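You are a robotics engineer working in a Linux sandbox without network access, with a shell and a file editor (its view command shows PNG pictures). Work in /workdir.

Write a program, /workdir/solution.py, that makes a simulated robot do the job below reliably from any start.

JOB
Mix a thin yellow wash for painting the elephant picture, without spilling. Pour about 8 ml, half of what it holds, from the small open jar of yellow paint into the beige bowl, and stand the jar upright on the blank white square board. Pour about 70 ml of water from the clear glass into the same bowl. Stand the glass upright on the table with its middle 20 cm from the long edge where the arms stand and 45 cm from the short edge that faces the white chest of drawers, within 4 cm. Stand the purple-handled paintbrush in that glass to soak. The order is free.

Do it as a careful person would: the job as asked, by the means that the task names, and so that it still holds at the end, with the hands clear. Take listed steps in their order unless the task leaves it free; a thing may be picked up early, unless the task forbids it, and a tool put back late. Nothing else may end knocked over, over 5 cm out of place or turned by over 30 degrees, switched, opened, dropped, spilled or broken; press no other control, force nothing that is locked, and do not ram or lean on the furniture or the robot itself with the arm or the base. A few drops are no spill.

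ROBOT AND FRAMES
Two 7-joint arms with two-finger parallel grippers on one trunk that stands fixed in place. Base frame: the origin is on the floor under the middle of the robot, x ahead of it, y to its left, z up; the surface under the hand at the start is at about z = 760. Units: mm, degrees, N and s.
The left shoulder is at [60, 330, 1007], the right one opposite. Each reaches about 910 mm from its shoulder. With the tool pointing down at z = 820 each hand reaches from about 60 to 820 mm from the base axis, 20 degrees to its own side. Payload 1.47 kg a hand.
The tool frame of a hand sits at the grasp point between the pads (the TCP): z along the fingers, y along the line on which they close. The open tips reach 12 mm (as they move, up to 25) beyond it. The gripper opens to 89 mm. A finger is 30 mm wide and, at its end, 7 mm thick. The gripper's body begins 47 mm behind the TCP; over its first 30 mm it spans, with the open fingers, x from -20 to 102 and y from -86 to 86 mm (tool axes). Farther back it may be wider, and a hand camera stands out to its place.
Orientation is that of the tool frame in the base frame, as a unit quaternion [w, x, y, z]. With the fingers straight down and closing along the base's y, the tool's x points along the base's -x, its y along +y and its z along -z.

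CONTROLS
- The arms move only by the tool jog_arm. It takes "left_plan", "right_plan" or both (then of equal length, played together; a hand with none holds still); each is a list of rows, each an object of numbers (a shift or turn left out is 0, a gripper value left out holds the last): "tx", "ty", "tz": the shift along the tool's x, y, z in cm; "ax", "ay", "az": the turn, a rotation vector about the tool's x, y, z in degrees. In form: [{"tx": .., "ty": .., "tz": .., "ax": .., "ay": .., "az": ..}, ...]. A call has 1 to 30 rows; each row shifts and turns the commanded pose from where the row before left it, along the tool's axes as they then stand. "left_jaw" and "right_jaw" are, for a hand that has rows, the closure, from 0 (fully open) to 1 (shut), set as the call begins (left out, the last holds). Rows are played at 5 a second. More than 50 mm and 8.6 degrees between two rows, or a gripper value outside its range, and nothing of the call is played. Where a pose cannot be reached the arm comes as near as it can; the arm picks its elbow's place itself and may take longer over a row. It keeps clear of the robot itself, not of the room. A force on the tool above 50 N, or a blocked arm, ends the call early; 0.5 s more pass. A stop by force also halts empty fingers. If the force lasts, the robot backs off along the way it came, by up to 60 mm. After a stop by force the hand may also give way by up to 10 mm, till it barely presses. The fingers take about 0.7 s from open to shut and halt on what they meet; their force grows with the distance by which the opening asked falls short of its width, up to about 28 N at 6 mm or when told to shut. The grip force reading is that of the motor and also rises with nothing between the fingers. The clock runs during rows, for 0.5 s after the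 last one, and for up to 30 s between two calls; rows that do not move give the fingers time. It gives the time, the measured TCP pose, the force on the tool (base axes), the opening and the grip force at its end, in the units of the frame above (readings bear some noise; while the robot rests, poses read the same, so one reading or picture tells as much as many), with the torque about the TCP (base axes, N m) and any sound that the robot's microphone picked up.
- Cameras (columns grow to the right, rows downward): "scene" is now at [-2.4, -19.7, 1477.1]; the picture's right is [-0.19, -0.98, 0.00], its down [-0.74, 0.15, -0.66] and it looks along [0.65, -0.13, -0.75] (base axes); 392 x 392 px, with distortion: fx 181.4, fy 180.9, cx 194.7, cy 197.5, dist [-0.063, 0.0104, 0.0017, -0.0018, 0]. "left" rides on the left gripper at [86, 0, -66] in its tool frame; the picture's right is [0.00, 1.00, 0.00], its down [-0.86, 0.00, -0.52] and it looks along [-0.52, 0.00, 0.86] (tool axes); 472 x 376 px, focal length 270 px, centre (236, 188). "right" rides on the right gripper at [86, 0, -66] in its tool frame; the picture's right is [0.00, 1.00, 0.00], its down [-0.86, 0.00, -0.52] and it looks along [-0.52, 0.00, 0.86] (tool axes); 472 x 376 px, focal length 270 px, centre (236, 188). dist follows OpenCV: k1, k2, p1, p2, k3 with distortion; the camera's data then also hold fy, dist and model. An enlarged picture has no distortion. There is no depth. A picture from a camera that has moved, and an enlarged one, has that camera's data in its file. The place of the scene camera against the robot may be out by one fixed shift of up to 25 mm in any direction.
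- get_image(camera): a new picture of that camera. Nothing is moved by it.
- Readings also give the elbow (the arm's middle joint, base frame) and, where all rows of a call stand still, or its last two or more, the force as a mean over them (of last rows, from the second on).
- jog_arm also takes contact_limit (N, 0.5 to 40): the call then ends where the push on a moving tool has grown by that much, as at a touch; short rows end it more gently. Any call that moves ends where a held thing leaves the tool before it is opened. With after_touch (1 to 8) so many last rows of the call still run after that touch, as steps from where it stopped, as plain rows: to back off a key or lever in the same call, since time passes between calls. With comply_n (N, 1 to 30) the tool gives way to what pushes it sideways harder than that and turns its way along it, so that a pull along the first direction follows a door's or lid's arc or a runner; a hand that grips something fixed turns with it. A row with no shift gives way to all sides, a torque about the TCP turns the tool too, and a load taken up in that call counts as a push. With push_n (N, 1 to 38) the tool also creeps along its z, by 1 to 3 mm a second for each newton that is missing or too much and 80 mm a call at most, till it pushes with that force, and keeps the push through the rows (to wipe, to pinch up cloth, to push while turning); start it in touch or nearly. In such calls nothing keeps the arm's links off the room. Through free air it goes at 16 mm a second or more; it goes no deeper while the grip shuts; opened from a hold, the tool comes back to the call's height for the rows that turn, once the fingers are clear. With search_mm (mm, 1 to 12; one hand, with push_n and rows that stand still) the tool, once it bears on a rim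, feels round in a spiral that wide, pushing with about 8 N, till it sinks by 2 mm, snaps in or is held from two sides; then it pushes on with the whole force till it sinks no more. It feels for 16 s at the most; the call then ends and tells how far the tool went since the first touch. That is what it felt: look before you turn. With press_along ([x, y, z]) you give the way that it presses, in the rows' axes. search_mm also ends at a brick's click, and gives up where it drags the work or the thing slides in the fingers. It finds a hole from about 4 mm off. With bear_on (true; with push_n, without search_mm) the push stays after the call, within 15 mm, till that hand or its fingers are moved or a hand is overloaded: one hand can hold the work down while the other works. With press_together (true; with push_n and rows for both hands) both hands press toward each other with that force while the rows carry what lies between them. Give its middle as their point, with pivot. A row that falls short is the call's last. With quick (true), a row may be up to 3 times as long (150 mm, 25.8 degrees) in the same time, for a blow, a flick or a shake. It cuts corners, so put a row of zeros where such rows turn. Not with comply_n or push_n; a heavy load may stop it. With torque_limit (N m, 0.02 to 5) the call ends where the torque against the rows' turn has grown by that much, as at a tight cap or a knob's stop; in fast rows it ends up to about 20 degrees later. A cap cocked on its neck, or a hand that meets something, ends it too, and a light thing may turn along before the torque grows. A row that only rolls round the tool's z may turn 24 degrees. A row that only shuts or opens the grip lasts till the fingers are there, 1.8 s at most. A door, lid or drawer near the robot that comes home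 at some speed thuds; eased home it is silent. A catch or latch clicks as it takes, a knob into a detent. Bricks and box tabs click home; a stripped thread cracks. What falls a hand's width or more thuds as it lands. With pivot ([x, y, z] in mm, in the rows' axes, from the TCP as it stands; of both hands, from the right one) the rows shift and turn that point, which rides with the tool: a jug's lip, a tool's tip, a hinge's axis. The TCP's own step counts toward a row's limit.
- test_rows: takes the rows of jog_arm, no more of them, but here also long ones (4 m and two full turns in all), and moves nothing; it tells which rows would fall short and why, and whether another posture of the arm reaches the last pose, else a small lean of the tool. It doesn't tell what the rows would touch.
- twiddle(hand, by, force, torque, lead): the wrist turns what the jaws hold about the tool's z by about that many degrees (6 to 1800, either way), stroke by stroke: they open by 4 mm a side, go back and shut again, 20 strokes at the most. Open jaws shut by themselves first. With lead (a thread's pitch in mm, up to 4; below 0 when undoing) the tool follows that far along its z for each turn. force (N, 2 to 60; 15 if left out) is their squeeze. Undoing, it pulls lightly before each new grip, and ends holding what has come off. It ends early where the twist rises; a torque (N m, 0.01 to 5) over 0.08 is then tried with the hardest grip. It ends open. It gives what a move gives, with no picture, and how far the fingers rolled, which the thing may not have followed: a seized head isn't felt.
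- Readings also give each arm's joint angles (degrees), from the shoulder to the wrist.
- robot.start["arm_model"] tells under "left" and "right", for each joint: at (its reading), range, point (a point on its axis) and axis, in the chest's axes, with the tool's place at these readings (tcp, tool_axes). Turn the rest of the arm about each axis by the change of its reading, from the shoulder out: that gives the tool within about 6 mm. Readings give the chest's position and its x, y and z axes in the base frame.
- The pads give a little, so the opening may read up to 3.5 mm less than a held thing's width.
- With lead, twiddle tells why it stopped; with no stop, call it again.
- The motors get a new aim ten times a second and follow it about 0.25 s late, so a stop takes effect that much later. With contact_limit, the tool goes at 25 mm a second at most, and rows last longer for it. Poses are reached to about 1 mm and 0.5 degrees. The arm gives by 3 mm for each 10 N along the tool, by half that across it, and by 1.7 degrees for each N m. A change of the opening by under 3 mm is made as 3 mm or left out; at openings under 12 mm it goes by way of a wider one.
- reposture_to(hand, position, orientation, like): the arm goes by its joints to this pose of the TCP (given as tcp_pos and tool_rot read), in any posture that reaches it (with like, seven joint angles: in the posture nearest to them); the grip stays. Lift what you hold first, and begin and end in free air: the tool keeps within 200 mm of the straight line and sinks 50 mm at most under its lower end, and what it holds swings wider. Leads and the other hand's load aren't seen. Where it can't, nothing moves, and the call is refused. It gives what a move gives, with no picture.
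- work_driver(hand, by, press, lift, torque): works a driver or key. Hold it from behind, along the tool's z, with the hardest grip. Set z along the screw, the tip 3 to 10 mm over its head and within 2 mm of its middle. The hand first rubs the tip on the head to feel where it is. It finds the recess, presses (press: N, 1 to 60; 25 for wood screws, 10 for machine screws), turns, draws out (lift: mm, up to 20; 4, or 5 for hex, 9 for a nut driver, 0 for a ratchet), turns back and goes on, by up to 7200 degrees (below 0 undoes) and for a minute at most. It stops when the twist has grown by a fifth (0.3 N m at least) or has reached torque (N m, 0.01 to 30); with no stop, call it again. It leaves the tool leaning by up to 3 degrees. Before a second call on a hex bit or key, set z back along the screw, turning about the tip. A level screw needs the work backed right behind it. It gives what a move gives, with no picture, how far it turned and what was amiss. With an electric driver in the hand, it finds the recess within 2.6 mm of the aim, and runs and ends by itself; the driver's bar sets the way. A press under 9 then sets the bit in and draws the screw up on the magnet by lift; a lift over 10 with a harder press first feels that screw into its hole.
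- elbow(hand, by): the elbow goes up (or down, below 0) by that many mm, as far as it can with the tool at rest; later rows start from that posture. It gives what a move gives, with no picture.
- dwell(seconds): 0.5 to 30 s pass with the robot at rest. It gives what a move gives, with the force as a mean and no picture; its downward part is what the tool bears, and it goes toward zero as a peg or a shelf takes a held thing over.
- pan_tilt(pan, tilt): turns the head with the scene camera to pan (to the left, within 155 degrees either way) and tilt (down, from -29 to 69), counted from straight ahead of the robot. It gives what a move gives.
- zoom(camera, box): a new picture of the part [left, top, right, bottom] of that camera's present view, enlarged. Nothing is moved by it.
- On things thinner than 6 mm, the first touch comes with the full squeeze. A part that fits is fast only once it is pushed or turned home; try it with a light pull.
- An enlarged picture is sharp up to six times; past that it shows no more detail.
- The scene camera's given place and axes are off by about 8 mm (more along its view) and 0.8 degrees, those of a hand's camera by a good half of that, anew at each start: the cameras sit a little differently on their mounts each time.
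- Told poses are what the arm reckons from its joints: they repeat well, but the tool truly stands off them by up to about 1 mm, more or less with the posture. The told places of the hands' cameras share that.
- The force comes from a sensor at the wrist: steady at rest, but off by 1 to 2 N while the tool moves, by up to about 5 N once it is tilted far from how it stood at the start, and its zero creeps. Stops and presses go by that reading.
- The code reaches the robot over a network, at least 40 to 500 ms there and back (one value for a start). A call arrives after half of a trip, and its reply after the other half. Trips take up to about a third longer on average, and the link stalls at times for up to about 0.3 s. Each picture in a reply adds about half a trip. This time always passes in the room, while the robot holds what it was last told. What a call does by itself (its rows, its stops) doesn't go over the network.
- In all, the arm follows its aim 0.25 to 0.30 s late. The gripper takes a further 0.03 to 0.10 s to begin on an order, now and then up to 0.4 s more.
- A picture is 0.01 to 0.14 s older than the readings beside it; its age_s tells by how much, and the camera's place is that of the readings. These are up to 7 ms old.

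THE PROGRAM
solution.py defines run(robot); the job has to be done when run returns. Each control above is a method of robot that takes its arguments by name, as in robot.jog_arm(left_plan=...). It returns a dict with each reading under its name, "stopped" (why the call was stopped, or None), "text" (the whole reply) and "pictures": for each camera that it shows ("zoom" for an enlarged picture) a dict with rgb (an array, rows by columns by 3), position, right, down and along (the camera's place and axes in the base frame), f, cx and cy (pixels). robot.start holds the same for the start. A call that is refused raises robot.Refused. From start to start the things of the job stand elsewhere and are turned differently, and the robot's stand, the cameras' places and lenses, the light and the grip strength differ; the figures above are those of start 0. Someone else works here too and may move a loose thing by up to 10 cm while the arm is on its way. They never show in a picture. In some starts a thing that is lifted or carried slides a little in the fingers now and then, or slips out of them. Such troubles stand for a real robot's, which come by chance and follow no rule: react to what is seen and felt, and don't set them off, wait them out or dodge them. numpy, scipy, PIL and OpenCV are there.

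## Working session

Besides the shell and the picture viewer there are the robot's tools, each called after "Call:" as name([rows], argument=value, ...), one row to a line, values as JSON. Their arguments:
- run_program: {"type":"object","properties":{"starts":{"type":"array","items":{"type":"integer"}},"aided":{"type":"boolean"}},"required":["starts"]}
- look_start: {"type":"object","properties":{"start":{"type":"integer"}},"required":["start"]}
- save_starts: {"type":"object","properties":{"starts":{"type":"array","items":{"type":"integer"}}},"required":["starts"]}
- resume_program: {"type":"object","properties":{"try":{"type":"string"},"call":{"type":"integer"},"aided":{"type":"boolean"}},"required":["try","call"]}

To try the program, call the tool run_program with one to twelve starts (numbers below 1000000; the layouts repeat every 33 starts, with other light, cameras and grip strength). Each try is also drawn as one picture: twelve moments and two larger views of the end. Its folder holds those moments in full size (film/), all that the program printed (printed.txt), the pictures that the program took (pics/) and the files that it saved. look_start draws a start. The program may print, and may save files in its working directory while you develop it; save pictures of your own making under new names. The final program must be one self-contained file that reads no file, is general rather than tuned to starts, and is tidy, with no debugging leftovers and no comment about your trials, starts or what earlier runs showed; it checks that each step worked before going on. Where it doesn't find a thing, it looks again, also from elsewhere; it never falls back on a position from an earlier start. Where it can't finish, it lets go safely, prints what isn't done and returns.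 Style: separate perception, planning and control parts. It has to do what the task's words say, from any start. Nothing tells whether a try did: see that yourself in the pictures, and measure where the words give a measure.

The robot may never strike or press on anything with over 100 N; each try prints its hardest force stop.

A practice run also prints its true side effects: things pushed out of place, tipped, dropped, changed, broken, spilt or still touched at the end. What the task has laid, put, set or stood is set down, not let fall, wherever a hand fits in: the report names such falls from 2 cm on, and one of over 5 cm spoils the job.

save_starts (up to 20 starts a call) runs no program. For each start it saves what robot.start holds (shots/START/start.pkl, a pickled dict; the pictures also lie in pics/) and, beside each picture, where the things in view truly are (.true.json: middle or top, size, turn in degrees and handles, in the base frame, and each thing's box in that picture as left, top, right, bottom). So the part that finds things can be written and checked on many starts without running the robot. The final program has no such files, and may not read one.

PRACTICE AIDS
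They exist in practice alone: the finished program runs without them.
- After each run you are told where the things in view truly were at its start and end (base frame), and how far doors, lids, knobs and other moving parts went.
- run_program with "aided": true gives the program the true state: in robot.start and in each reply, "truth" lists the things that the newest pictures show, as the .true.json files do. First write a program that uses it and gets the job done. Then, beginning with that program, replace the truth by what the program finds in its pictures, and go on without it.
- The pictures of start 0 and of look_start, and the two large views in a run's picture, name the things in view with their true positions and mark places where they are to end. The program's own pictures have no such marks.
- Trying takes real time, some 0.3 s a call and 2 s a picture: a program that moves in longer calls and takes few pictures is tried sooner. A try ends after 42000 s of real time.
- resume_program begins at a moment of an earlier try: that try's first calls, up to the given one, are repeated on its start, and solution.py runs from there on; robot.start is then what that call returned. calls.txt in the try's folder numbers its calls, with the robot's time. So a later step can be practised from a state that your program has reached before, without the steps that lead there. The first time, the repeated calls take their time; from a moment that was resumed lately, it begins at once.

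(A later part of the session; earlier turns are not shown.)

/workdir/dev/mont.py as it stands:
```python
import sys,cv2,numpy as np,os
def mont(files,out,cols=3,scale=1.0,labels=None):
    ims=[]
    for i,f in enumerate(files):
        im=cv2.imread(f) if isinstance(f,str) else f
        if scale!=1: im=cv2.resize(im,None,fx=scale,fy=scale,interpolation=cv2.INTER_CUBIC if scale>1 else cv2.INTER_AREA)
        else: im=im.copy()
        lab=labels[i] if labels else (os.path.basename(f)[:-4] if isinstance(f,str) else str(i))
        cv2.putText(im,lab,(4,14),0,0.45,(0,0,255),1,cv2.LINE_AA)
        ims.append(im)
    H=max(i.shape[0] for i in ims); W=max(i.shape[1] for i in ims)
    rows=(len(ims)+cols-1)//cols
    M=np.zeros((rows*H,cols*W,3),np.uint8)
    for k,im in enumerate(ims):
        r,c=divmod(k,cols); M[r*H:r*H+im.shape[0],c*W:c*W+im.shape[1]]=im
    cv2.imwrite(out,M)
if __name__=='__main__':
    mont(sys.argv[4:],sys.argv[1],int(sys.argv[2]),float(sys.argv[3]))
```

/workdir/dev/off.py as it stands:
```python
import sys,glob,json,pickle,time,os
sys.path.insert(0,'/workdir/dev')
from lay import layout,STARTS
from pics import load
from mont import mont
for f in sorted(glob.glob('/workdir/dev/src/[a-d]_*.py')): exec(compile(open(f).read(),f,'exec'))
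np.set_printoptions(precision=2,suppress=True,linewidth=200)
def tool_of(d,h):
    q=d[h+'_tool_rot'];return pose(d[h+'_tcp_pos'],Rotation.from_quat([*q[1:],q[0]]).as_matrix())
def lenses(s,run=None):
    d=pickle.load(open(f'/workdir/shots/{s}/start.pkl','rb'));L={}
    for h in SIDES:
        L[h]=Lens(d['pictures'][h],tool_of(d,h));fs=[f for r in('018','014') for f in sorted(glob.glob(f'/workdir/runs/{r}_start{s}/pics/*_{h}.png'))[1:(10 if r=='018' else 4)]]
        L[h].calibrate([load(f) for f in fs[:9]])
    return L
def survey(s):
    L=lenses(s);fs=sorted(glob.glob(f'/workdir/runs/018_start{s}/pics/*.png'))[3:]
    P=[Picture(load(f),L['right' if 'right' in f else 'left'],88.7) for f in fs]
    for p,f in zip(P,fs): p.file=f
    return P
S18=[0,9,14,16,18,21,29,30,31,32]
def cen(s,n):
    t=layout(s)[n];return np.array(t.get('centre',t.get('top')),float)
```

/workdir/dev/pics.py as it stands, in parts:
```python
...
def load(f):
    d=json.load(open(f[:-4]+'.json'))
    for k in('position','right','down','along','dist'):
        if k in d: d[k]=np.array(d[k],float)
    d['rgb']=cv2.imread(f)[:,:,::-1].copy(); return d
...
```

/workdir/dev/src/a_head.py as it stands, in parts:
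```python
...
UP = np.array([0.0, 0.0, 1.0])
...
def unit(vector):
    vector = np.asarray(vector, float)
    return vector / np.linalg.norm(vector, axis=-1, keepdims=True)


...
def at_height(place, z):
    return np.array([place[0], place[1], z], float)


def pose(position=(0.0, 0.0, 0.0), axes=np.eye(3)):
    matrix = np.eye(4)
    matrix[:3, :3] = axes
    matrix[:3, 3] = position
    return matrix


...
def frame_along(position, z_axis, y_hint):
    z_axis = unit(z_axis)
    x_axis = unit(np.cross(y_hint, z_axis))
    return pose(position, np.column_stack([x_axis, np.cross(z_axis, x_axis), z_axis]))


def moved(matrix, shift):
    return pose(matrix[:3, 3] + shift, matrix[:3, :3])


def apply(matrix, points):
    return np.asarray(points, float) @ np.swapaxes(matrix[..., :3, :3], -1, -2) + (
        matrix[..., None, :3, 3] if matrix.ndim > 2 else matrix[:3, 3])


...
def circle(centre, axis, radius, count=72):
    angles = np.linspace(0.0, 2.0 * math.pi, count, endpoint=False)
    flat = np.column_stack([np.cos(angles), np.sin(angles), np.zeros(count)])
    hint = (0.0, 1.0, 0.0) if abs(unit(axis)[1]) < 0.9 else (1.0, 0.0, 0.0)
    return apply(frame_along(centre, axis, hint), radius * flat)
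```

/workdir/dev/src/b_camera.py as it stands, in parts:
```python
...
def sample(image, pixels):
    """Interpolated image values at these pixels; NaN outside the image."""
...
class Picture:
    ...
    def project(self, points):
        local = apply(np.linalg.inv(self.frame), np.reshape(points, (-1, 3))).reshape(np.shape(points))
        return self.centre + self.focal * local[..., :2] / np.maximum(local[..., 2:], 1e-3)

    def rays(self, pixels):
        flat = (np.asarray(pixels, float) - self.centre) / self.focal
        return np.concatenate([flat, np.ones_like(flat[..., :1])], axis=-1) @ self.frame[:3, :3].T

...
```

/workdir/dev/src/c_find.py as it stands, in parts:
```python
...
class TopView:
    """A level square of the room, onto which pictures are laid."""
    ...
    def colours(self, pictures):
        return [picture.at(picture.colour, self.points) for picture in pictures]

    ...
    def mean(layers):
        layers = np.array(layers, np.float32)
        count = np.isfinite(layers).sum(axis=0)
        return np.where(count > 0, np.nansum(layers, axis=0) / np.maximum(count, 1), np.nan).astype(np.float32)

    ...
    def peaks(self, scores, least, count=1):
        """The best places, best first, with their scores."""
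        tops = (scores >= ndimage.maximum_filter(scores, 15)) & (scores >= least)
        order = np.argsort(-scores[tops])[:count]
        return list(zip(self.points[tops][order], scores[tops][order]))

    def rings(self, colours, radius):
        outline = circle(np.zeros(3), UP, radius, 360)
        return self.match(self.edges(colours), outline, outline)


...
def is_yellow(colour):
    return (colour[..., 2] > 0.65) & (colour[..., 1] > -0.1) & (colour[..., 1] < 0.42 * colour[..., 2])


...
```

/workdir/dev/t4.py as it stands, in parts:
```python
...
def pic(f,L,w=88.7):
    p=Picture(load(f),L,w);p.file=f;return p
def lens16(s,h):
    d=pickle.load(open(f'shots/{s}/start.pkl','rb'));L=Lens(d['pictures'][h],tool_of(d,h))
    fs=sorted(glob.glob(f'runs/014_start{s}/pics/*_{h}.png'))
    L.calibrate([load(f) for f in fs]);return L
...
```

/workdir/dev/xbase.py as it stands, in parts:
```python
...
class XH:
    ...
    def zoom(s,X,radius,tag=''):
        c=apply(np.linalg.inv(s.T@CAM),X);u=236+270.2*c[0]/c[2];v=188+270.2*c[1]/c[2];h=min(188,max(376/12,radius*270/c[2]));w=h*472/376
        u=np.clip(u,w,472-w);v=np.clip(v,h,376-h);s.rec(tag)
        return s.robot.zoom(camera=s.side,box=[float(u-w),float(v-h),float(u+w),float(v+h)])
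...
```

View /workdir/dev/v.png

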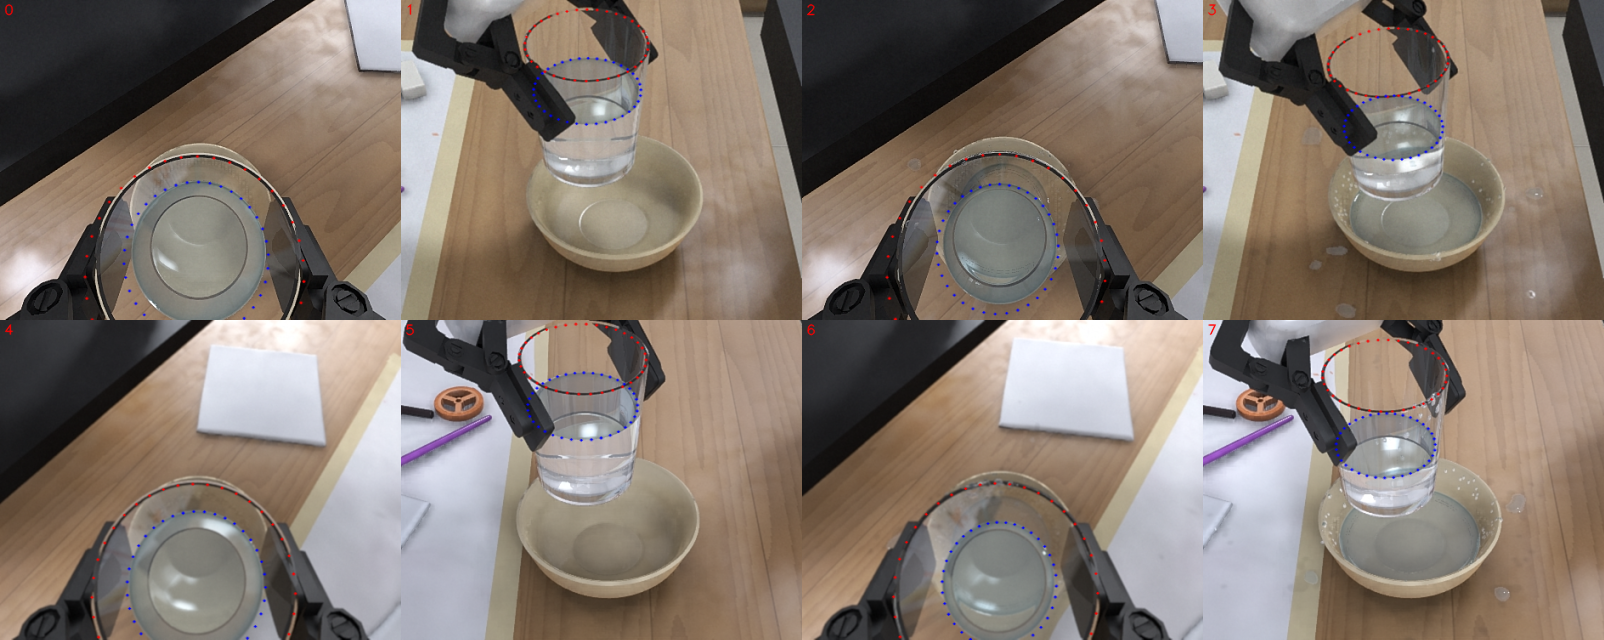

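```bash
cd /workdir; ls runs/018_start0/pics/*.png | tail -5; ls runs/014_start0/pics/*zoom.png; python3 - <<'E'
import glob,sys
sys.path.insert(0,'dev')
from mont import mont
F=[]
for s in (0,9,14,29): F+=sorted(glob.glob(f'runs/018_start{s}/pics/*zoom.png'))[-1:]
for s in (0,3): F+=sorted(glob.glob(f'runs/014_start{s}/pics/*zoom.png'))[2:4]
mont(F,'dev/v.png',4,.85)
E
ls runs; cat dev/e7.py | head -30
```

```text
runs/018_start0/pics/047_right.png
runs/018_start0/pics/053_left.png
runs/018_start0/pics/054_zoom.png
runs/018_start0/pics/058_left.png
runs/018_start0/pics/060_left.png
runs/014_start0/pics/021_zoom.png
runs/014_start0/pics/024_zoom.png
runs/014_start0/pics/028_zoom.png
runs/014_start0/pics/030_zoom.png
runs/014_start0/pics/037_zoom.png
runs/014_start0/pics/048_zoom.png
003_start0
004_start0
005_start0
006_start0
006_start33
006_start5
007_start5
008_start5
009_start38
010_start38
011_start38
012_start38
013_start38
014_start0
014_start1
014_start14
014_start16
014_start18
014_start2
014_start3
014_start4
015_start0
016_start1
016_start2
016_start3
016_start4
016_start6
016_start7
017_start0
018_start0
018_start14
018_start16
018_start18
018_start21
018_start29
018_start30
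018_start31
018_start32
018_start9
def run(robot):
    L=Arm(robot,'left')
    lip=np.array([14.52,1.07,11.62]);p0=34.75
    P=np.array([330,230,870.]);y=azim(L,P)
    G=frame(y,p0+63);L.move(P-G@lip,G,v=60,w=10)
    G=frame(y,p0+TILT);L.move(P+[0,0,max(0,TILT-110)*1.2]-G@lip,G,v=40,w=12,pivot=lip);L.take(robot.dwell(seconds=WAIT));print(round(pitch_of(L)%360-p0,1))
    G=frame(y,p0+55);L.move(P-G@lip,G,v=40,w=25,pivot=lip);zoom_at(robot,L,[330,230,760],50)
```

View /workdir/dev/v.png

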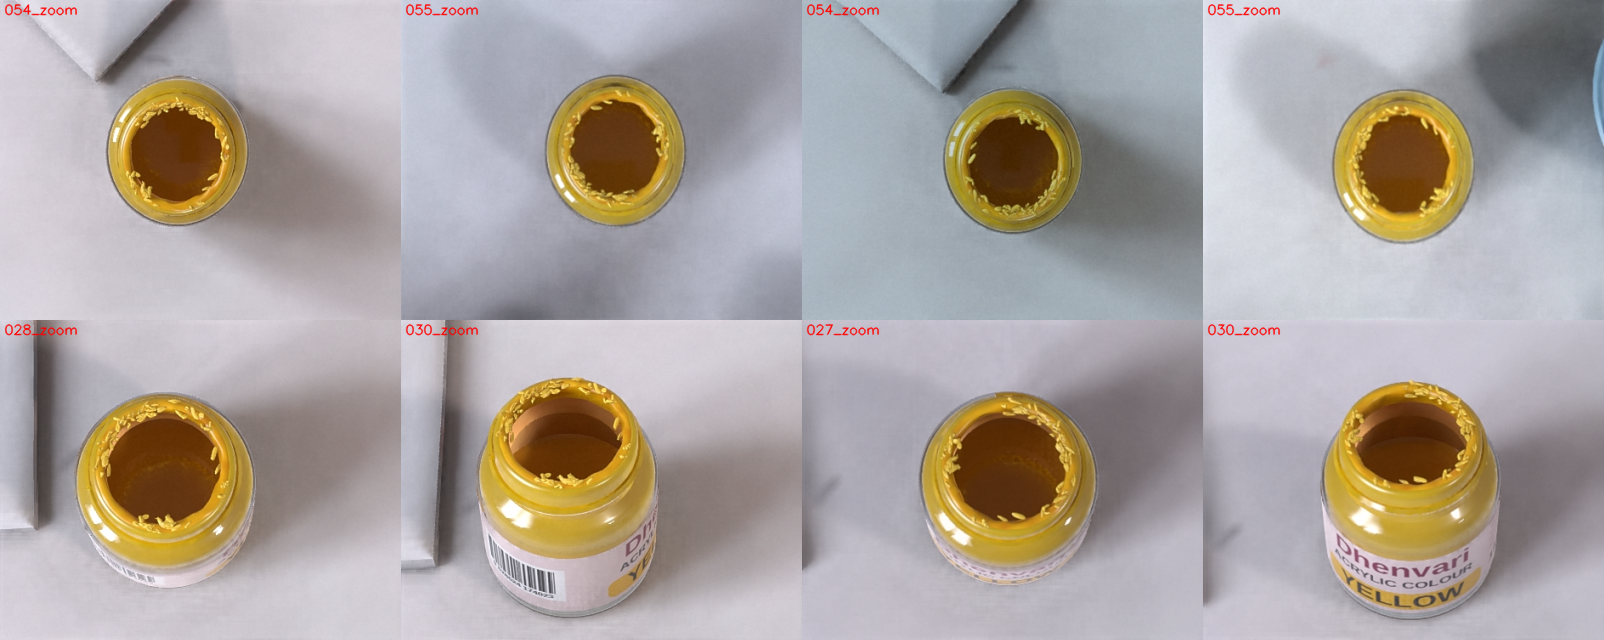

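```bash
cd /workdir
cat > dev/src/d_fit.py <<'E'

# ----------------------------------------------------------------------------------------
# Perception: close measurements of the glass, the jar, the paint and the brush
# ----------------------------------------------------------------------------------------

GLASS_DEPTH, GLASS_MOUTH_RADIUS, GLASS_TAPER = 76.0, 33.9, 0.062
JAR_SHOULDER, JAR_PAINTED_RADIUS = 12.0, 15.3


def glass_inner_radius(depth):
    return GLASS_MOUTH_RADIUS - GLASS_TAPER * depth


def trace_dark_ring(picture, ring, reach):
    """Where a thin dark line runs near this ring: pixels, directions across the line, and which were found."""
    pixels = picture.project(ring)
    across = unit(np.roll(pixels, -1, axis=0) - np.roll(pixels, 1, axis=0))[:, ::-1] * (1.0, -1.0)
    grain = picture.grain(ring.mean(axis=0))
    offsets = np.linspace(-reach, reach, 61) / grain
    width = max(2.0, 1.6 / grain)
    smooth = cv2.GaussianBlur(picture.light, (5, 5), 0.8)
    before, on, after = (sample(smooth, pixels[:, None] + (offsets + shift)[:, None] * across[:, None])
                         for shift in (-width, 0.0, width))
    depth = np.nan_to_num(np.minimum(before, after) - on) * np.exp(-0.5 * (offsets * grain / reach) ** 2)
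    best = depth.argmax(axis=1)
    found = (depth.max(axis=1) > 0.025) & (best > 0) & (best < len(offsets) - 1)
    return pixels + offsets[best, None] * across, across, found


def fit_rim(picture, guess, leeway):
    """Shifts a frame at the middle of the glass's rim onto the picture; also gives the share of the rim seen."""
    ring = circle(guess[:3, 3], guess[:3, 2], GLASS_RADIUS, 120)
    grain = picture.grain(guess[:3, 3])

    def distances(shift, pixels, across, found):
        return np.sum((picture.project(ring + shift) - pixels) * across, axis=1)[found] * grain

    shift = np.zeros(3)
    for reach in (6.0, 4.0, 2.0, 1.5):
        trace = trace_dark_ring(picture, ring + shift, reach)
        shift = least_squares(lambda trial: np.r_[distances(trial, *trace) * 4.0 / reach, trial / leeway],
                              shift, loss="cauchy").x
    return moved(guess, shift), float(np.sum(np.abs(distances(shift, *trace)) < 0.6) / len(ring))


def fit_water(picture, rim):
    """The middle of the water's bluish surface below this rim, and how clear its edge is."""
    warmth = cv2.GaussianBlur(picture.redness + 0.5 * picture.yellowness + 0.15 * picture.light, (5, 5), 0.8)
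    flat = circle(np.zeros(3), UP, 1.0, 60)
    middle = rim[:3, 3] - 40.0 * rim[:3, 2]
    for step, across, down in ((1.0, 12, 22), (0.25, 5, 8)):
        middles = middle + step * np.mgrid[-across:across + 1, -across:across + 1, -down:down + 1].reshape(3, -1).T
        radii = glass_inner_radius(np.linalg.norm(middles - rim[:3, 3], axis=1))[:, None, None]
        inside, outside = (picture.at(warmth, middles[:, None] + (radii + shift) * flat) for shift in (-0.8, 0.8))
        scores = np.nan_to_num(np.clip(outside - inside, -0.12, 0.12)).mean(axis=1) / 0.12
        middle = middles[scores.argmax()]
    return middle, float(scores.max())


def measure_glass(picture, guess, leeway):
    """From a picture taken above it: a frame at the glass's rim, and the water's depth below the rim."""
    glass = guess
    for _ in range(2):
        rim, seen = fit_rim(picture, glass, leeway)
        water, clearness = fit_water(picture, rim)
        glass = frame_along(rim[:3, 3], rim[:3, 3] - water, guess[:3, 1])
    return glass, float(np.linalg.norm(glass[:3, 3] - water)), seen, clearness
E
cat > dev/t5.py <<'E'
src=open('/workdir/dev/t4.py').read().split("if __name__")[0];exec(src)
V=[]
def dr(p,g,d):
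    im=cv2.imread(p.file)
    for r,col in zip([apply(g,circle((0,0,0),UP,34.6)),circle(g[:3,3]-d*g[:3,2],UP,glass_inner_radius(d))],[(0,0,255),(255,0,0)]):
        for u in p.project(r[::2]): cv2.circle(im,tuple(np.round(u*16).astype(int)),16,col,-1,cv2.LINE_AA,4)
    return im
for s in [1,2,3,4]:
    L=lens16(s,'right');fs=sorted(glob.glob(f'runs/016_start{s}/pics/*.png'))[3:]
    log=json.load(open(f'runs/016_start{s}/log.json'));c=at_height(cen(s,'rinsing glass'),845)
    hov=np.array([l['T'] for l in log['right'] if l['tag']=='hover'][0]);hold=np.linalg.inv(moved(hov,-90*UP))@pose(c)
    for tag,i in (('zoom',1),('hover',2),('lifted',3),('staged',4),('after',6),('away',8)):
        p=pic(fs[i],L,88.7 if i<3 else 70.5);g0=pose(c) if i<3 else p.tool@hold;t=time.time()
        g,d,seen,cl=measure_glass(p,g0,np.array([6,6,3.]))
        print(s,tag,(np.linalg.inv(g0)@g)[:3,3],np.degrees((np.linalg.inv(g0)@g)[:2,2]),'d %.1f seen %.2f clear %.2f t %.1f'%(d,seen,cl,time.time()-t))
        if s in(1,3) and i>2:V.append(dr(p,g,d))
for s in [0,14,16,18]:
    L=lens16(s,'right');p=pic(sorted(glob.glob(f'runs/014_start{s}/pics/*zoom.png'))[0],L);c=at_height(cen(s,'rinsing glass'),845)
    v=TopView(c,70,1.);c1,sc=v.peaks(v.rings(v.colours([p]),GLASS_RADIUS),0.)[0]
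    g,d,seen,cl=measure_glass(p,pose(c1),np.array([6,6,3.]));print(s,sc,g[:3,3]-c,np.degrees(g[:2,2]),'d %.1f seen %.2f clear %.2f'%(d,seen,cl));V.append(dr(p,g,d))
mont(V,'dev/v.png',4,.8)
E
python3 dev/t5.py
```

```text
1 zoom [-0.02  0.92 -1.09] [1.14 0.  ] d 31.8 seen 0.94 clear 1.00 t 0.4
1 hover [-0.1   1.01 -1.29] [-0.44 -0.44] d 32.3 seen 0.94 clear 1.00 t 0.3
1 lifted [ 1.72  1.75 -0.82] [ 0.24 -0.56] d 32.7 seen 0.29 clear 0.77 t 0.3
1 staged [ 2.89  3.31 -5.25] [2.44 2.96] d 29.6 seen 0.33 clear 0.76 t 0.3
1 after [ 1.7   1.95 -0.71] [-2.76 -3.  ] d 46.8 seen 0.29 clear 0.97 t 0.3
1 away [ 1.84  1.8  -0.48] [-1.1  -3.45] d 46.8 seen 0.29 clear 1.00 t 0.3
2 zoom [ 0.9   1.63 -0.71] [ 0.55 -0.55] d 32.3 seen 0.93 clear 1.00 t 0.4
2 hover [ 0.72  1.53 -0.16] [-0.55 -0.55] d 32.3 seen 0.88 clear 0.91 t 0.3
2 lifted [ 0.09 -0.34 -1.87] [-1.61 -2.14] d 32.5 seen 0.28 clear 0.63 t 0.3
2 staged [ 0.12  0.03 -2.7 ] [-2.37 -1.04] d 30.8 seen 0.30 clear 0.64 t 0.3
2 after [-0.01 -0.12 -1.18] [-1.4 -0.9] d 51.8 seen 0.29 clear 0.88 t 0.3
2 away [ 0.01 -0.22 -1.36] [-1.59 -1.51] d 50.3 seen 0.30 clear 0.89 t 0.3
3 zoom [ 1.1   0.3  -1.75] [ 0.58 -0.58] d 31.5 seen 0.96 clear 1.00 t 0.3
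3 hover [ 0.91  0.13 -2.26] [-0.62 -0.62] d 30.3 seen 0.94 clear 0.98 t 0.3
3 lifted [-0.41  0.27  0.02] [-1.23 -2.04] d 33.7 seen 0.27 clear 0.63 t 0.3
3 staged [-0.22  0.4  -0.78] [-0.5  -2.18] d 32.5 seen 0.28 clear 0.62 t 0.3
3 after [ 0.12  0.93 -1.73] [-2.27 -3.51] d 49.8 seen 0.28 clear 0.94 t 0.3
3 away [ 0.01  0.79 -1.11] [-2.16 -3.53] d 50.1 seen 0.28 clear 0.93 t 0.3
4 zoom [-0.45  2.18 -2.39] [1.12 0.  ] d 32.0 seen 0.97 clear 1.00 t 0.3
4 hover [-0.6   2.05 -2.38] [ 0.   -0.12] d 31.2 seen 0.96 clear 0.99 t 0.3
4 lifted [ 1.52  1.88 -1.93] [-1.13 -1.58] d 32.3 seen 0.29 clear 0.67 t 0.3
4 staged [ 1.67  1.27 -1.77] [-0.15 -2.79] d 32.0 seen 0.31 clear 0.68 t 0.3
4 after [ 2.46  2.59 -2.68] [ 0.57 -0.39] d 50.0 seen 0.26 clear 0.92 t 0.3
4 away [ 2.24  2.3  -2.17] [ 0.23 -0.8 ] d 50.0 seen 0.31 clear 0.92 t 0.3
0 0.91380095 [-0.83 -0.68 -1.38] [0. 0.] d 32.8 seen 0.97 clear 0.92
14 0.91450167 [ 0.59  0.49 -1.52] [ 0.   -0.13] d 31.0 seen 0.97 clear 0.91
16 0.89887786 [ 0.23  0.68 -0.67] [-0.54 -0.1 ] d 32.5 seen 0.96 clear 0.88
18 0.9468995 [-7.75  0.43  3.5 ] [-12.02   1.81] d 28.4 seen 0.97 clear 0.99
```

View /workdir/dev/v.png

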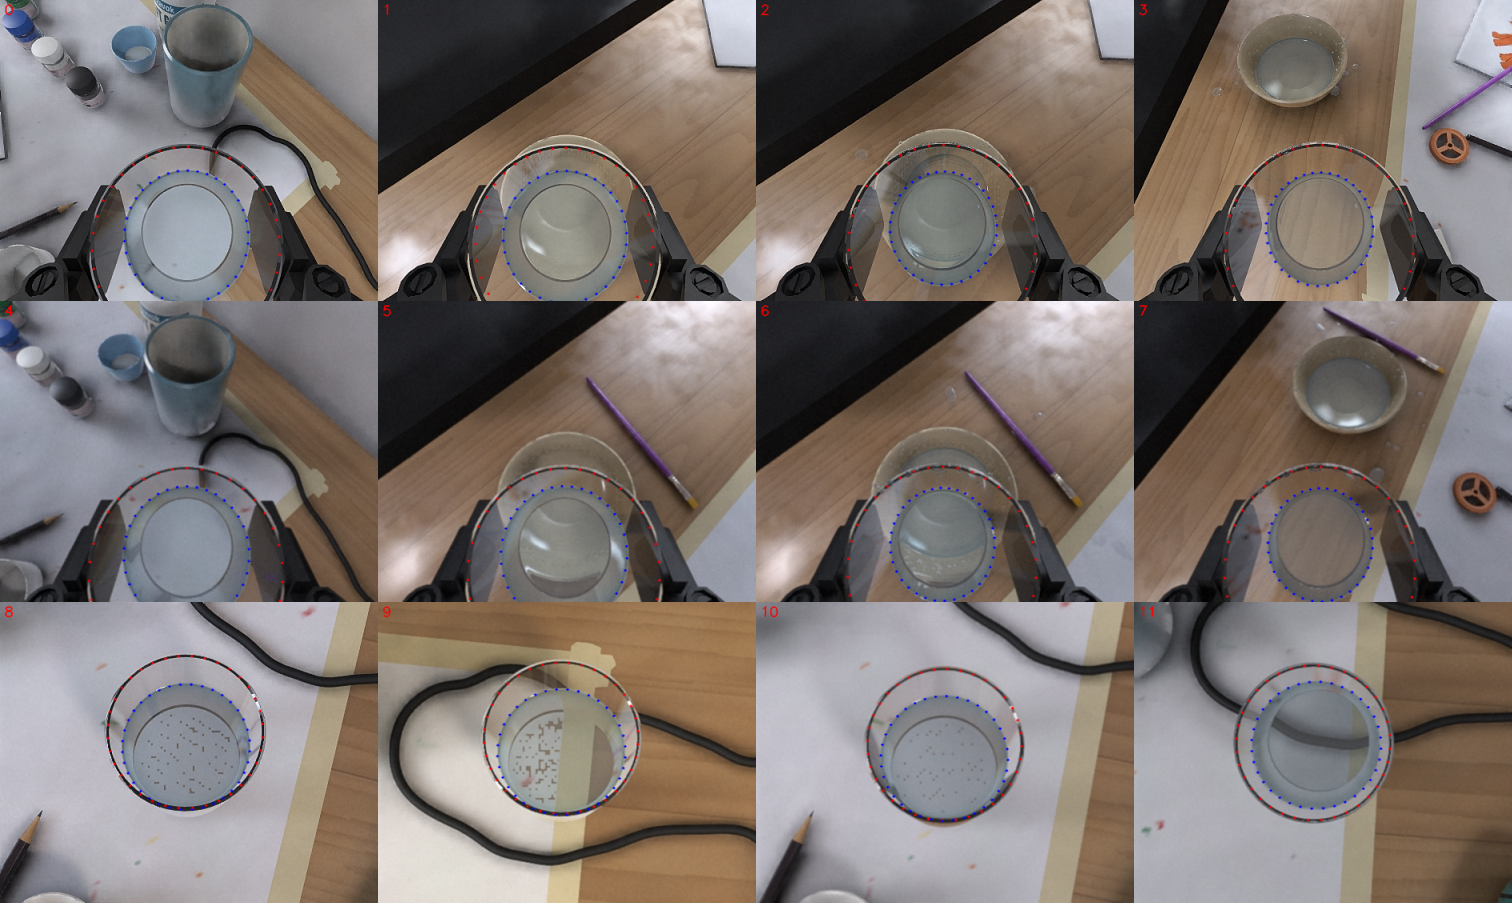

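```bash
cd /workdir; for r in 006_start0 009_start38 010_start38 014_start0 014_start3 017_start0; do echo $r $(ls runs/$r/pics/*.png | xargs -n1 basename | tr '\n' ' '); done; cat dev/e9.py | tail -30; python3 - <<'E'
import glob,sys
sys.path.insert(0,'dev')
from mont import mont
F=sorted(glob.glob('runs/009_start38/pics/*.png'))[3:]
F=F[:2]+F[len(F)//2:len(F)//2+2]+F[-2:]+[sorted(glob.glob(f'runs/014_start{s}/pics/*zoom.png'))[k] for s in (0,3,14) for k in (4,5)]
mont(F,'dev/v.png',4,.8)
E
```

```text
006_start0 000_left.png 000_right.png 000_scene.png
009_start38 000_left.png 000_right.png 000_scene.png 014_zoom.png 016_zoom.png 018_zoom.png 021_zoom.png 023_zoom.png 025_zoom.png 028_zoom.png 030_zoom.png 032_zoom.png 035_zoom.png 037_zoom.png 040_zoom.png 042_zoom.png 046_zoom.png 049_zoom.png 052_zoom.png 055_zoom.png 058_zoom.png 059_left.png 063_zoom.png 066_zoom.png
010_start38 018_zoom.png 021_zoom.png 025_zoom.png 029_zoom.png 033_zoom.png 037_zoom.png 041_zoom.png 044_zoom.png 048_zoom.png 052_zoom.png 056_zoom.png 060_zoom.png 063_zoom.png 067_zoom.png 071_zoom.png 075_zoom.png 078_zoom.png 082_zoom.png 086_zoom.png 089_zoom.png 093_zoom.png 096_zoom.png 100_zoom.png 103_zoom.png 107_zoom.png 110_zoom.png 114_zoom.png 117_zoom.png 121_zoom.png 124_zoom.png 128_zoom.png 131_zoom.png 135_zoom.png 138_zoom.png 142_zoom.png 145_zoom.png 148_zoom.png 152_zoom.png 155_zoom.png 159_zoom.png 162_zoom.png
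014_start0 000_left.png 000_right.png 000_scene.png 004_right.png 005_left.png 007_left.png 010_left.png 012_left.png 016_right.png 019_right.png 021_zoom.png 024_zoom.png 028_zoom.png 030_zoom.png 037_zoom.png 048_zoom.png
014_start3 000_left.png 000_right.png 000_scene.png 004_right.png 005_left.png 007_left.png 010_left.png 012_left.png 016_right.png 019_right.png 021_zoom.png 023_zoom.png 027_zoom.png 030_zoom.png 037_zoom.png 048_zoom.png
017_start0 076_zoom.png 077_zoom.png 078_zoom.png 081_left.png 084_left.png 089_left.png 092_left.png 094_left.png 097_zoom.png 098_left.png 102_zoom.png 103_left.png 105_zoom.png 109_zoom.png 110_left.png
    T={t['name']:t for t in reversed(r['truth'])};json.dump(r['truth'],open('truth.json','w'))
    jar=np.array(T['paint jar']['centre']);gl=np.array(T['rinsing glass']['centre'])
    log=[]
    def rec(A): log.append(dict(side=A.side,p=A.p.tolist(),R=A.R.tolist(),q=A.q.tolist()))
    def shot(A):
        rec(A);robot.get_image(camera=A.side)
    L.repost(*cam_down(400,420,1170));Rr.repost(*cam_down(400,-560,1170));shot(Rr)
    shot(L)
    for xy in [(740,340),(740,70),(420,100)]:
        L.move(*cam_down(*xy,1170),v=240);shot(L)
    L.move(*cam_down(450,450,1170),v=240);rec(L)
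    for xy in [(420,-200),(760,-200)]:
        Rr.move(*cam_down(*xy,1170),v=240);shot(Rr)
    y=azim(Rr,gl)
    for el in [78,55]:
        Rr.move(*look_pose(gl+[0,0,20],y,el,290,up=5),v=240);rec(Rr);zoom_at(robot,Rr,gl+[0,0,10],75)
    Rr.move(*cam_down(450,-450,1170),v=240);rec(Rr)
    y=azim(L,jar)
    for el in [78,56]:
        L.move(*look_pose(jar+[0,0,10],y,el,240,up=0),v=240);rec(L);zoom_at(robot,L,jar+[0,0,5],28)
    json.dump(log,open('log.json','w'))
    P0=35;G=frame(y,P0);g=np.array([jar[0],jar[1],793.])-7*dirv(y)
    L.move(g+[0,0,80],G,left_jaw=0.45);L.move(g,G,v=50);L.jaw(0,8)
    r=L.move(g+[0,0,100],G,v=50)
    if r['stopped']: return
    zoom_at(robot,L,L.p+L.R@[8,0,3],22)
    L.move([560,330,900],frame(0,P0),v=100)
    L.move([330,330,870],frame(0,P0+60),v=100)
    L.move([310,330,910],frame(0,P0+145),v=100,w=15);robot.dwell(seconds=8);print(pitch_of(L)%360-P0)
    L.move([340,330,900],frame(0,P0+60),v=100);zoom_at(robot,L,[310,330,760],50)
```

View /workdir/dev/v.png

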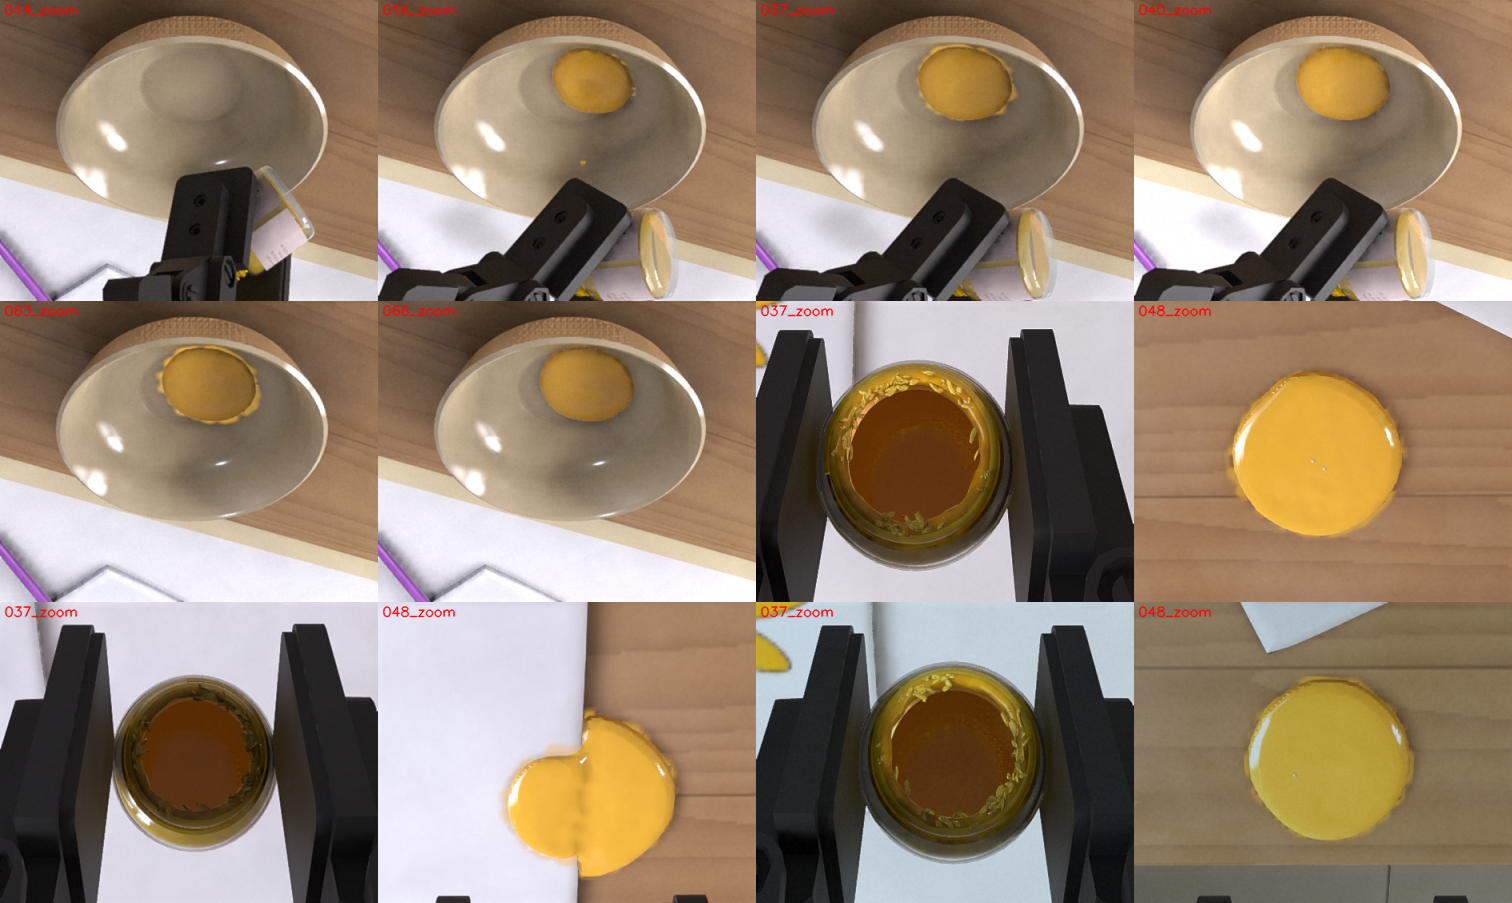

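```bash
cd /workdir; cat > dev/t6.py <<'E'
src=open('/workdir/dev/t4.py').read().split("if __name__")[0];exec(src)
def prof(p,c,tag):
    print(tag,*['%d:'%r+str(np.nanmedian(p.at(p.colour,circle(c,UP,r)),0)) for r in (3,8,11.5,13,19)])
V=[]
for s in S18:
    P=survey(s);j=at_height(cen(s,'paint jar'),798)
    if s in(0,14,29,31):prof(P[20],j,s)
    V.append(cv2.imread(P[21].file))
for s in [0,1,2,3,4,14,16,18]:
    L=lens16(s,'left');z=sorted(glob.glob(f'runs/014_start{s}/pics/*zoom.png'))
    if len(z)<6: print(s,'none');continue
    p=pic(z[4],L,31.5);m=(p.redness>.33)&(p.yellowness>.3);lab,n=ndimage.label(m);k=np.argmax(np.bincount(lab.ravel())[1:])+1;px=np.argwhere(lab==k)[:,::-1]
    ray=unit(p.rays(px.mean(0)));rad=np.sqrt(len(px)/np.pi)/p.focal;c=p.eye+ray*9.7/rad
    prof(p,c,(s,apply(np.linalg.inv(p.tool),c).round(1).tolist()))
    q=pic(z[5],L,31.5);m=is_yellow(q.colour);px=np.argwhere(m);print('   blob',np.nanmedian(q.colour[m],0),np.nanpercentile(q.yellowness,[10,50]))
mont(V[:8],'dev/v.png',4,.85)
E
python3 dev/t6.py
```

```text
0 3:[4.07 0.51 1.04] 8:[3.93 0.53 1.68] 11:[4.76 0.18 1.04] 13:[4.88 0.13 0.69] 19:[ 5.25 -0.01 -0.01]
14 3:[3.66 0.55 1.54] 8:[3.97 0.45 1.25] 11:[4.67 0.15 0.8 ] 13:[4.85 0.13 0.74] 19:[ 5.09  0.   -0.01]
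29 3:[4.25 0.48 1.02] 8:[4.2  0.48 1.32] 11:[4.91 0.16 0.9 ] 13:[5.01 0.13 0.71] 19:[ 5.29 -0.01 -0.01]
31 3:[4.32 0.52 1.1 ] 8:[4.95 0.21 1.26] 11:[5.15 0.19 0.63] 13:[5.15 0.19 0.49] 19:[5.15 0.18 0.36]
(0, [10.9, 0.3, 1.9]) 3:[4.06 0.51 1.08] 8:[3.85 0.56 1.64] 11:[4.07 0.23 1.26] 13:[4.34 0.1  0.23] 19:[ 5.43 -0.01 -0.02]
   blob [5.01 0.24 1.07] [0.35 0.4 ]
(1, [8.8, -0.2, 3.9]) 3:[4.16 0.51 1.09] 8:[4.02 0.53 1.53] 11:[4.38 0.19 1.18] 13:[4.39 0.11 0.34] 19:[ 5.46 -0.   -0.01]
   blob [4.94 0.23 1.07] [-0.03  0.3 ]
(2, [11.2, -0.4, 1.4]) 3:[4.02 0.5  0.99] 8:[3.85 0.54 1.54] 11:[4.22 0.21 1.03] 13:[4.34 0.04 0.09] 19:[ 5.36 -0.01 -0.01]
   blob [4.99 0.24 1.07] [-0.02  0.36]
(3, [-2.5, 0.1, 12.1]) 3:[4.04 0.5  0.93] 8:[3.8  0.56 1.55] 11:[4.31 0.2  0.69] 13:[4.78 0.07 0.24] 19:[ 5.46 -0.01 -0.02]
   blob [5.06 0.24 1.06] [-0.03  0.35]
(4, [12.3, -0.6, 1.1]) 3:[4.09 0.51 1.07] 8:[3.88 0.55 1.64] 11:[4.17 0.23 1.2 ] 13:[4.86 0.02 0.05] 19:[ 5.37 -0.   -0.  ]
   blob [4.94 0.24 1.09] [0.36 0.41]
(14, [10.6, -0.4, 0.7]) 3:[4.02 0.5  1.03] 8:[3.86 0.53 1.51] 11:[4.26 0.2  1.19] 13:[4.33 0.07 0.15] 19:[ 5.38 -0.02 -0.02]
   blob [4.89 0.19 0.99] [0.15 0.39]
(16, [8.4, 0.2, 4.0]) 3:[4.04 0.51 1.05] 8:[3.89 0.55 1.38] 11:[4.31 0.19 1.13] 13:[4.36 0.06 0.17] 19:[ 5.45 -0.   -0.01]
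   blob [4.97 0.23 1.06] [-0.01  0.38]
(18, [10.5, 0.0, 2.0]) 3:[3.91 0.49 0.96] 8:[3.73 0.55 1.46] 11:[4.2  0.19 0.98] 13:[4.23 0.06 0.14] 19:[ 5.32 -0.01 -0.01]
   blob [4.95 0.23 1.08] [-0.01  0.39]
```

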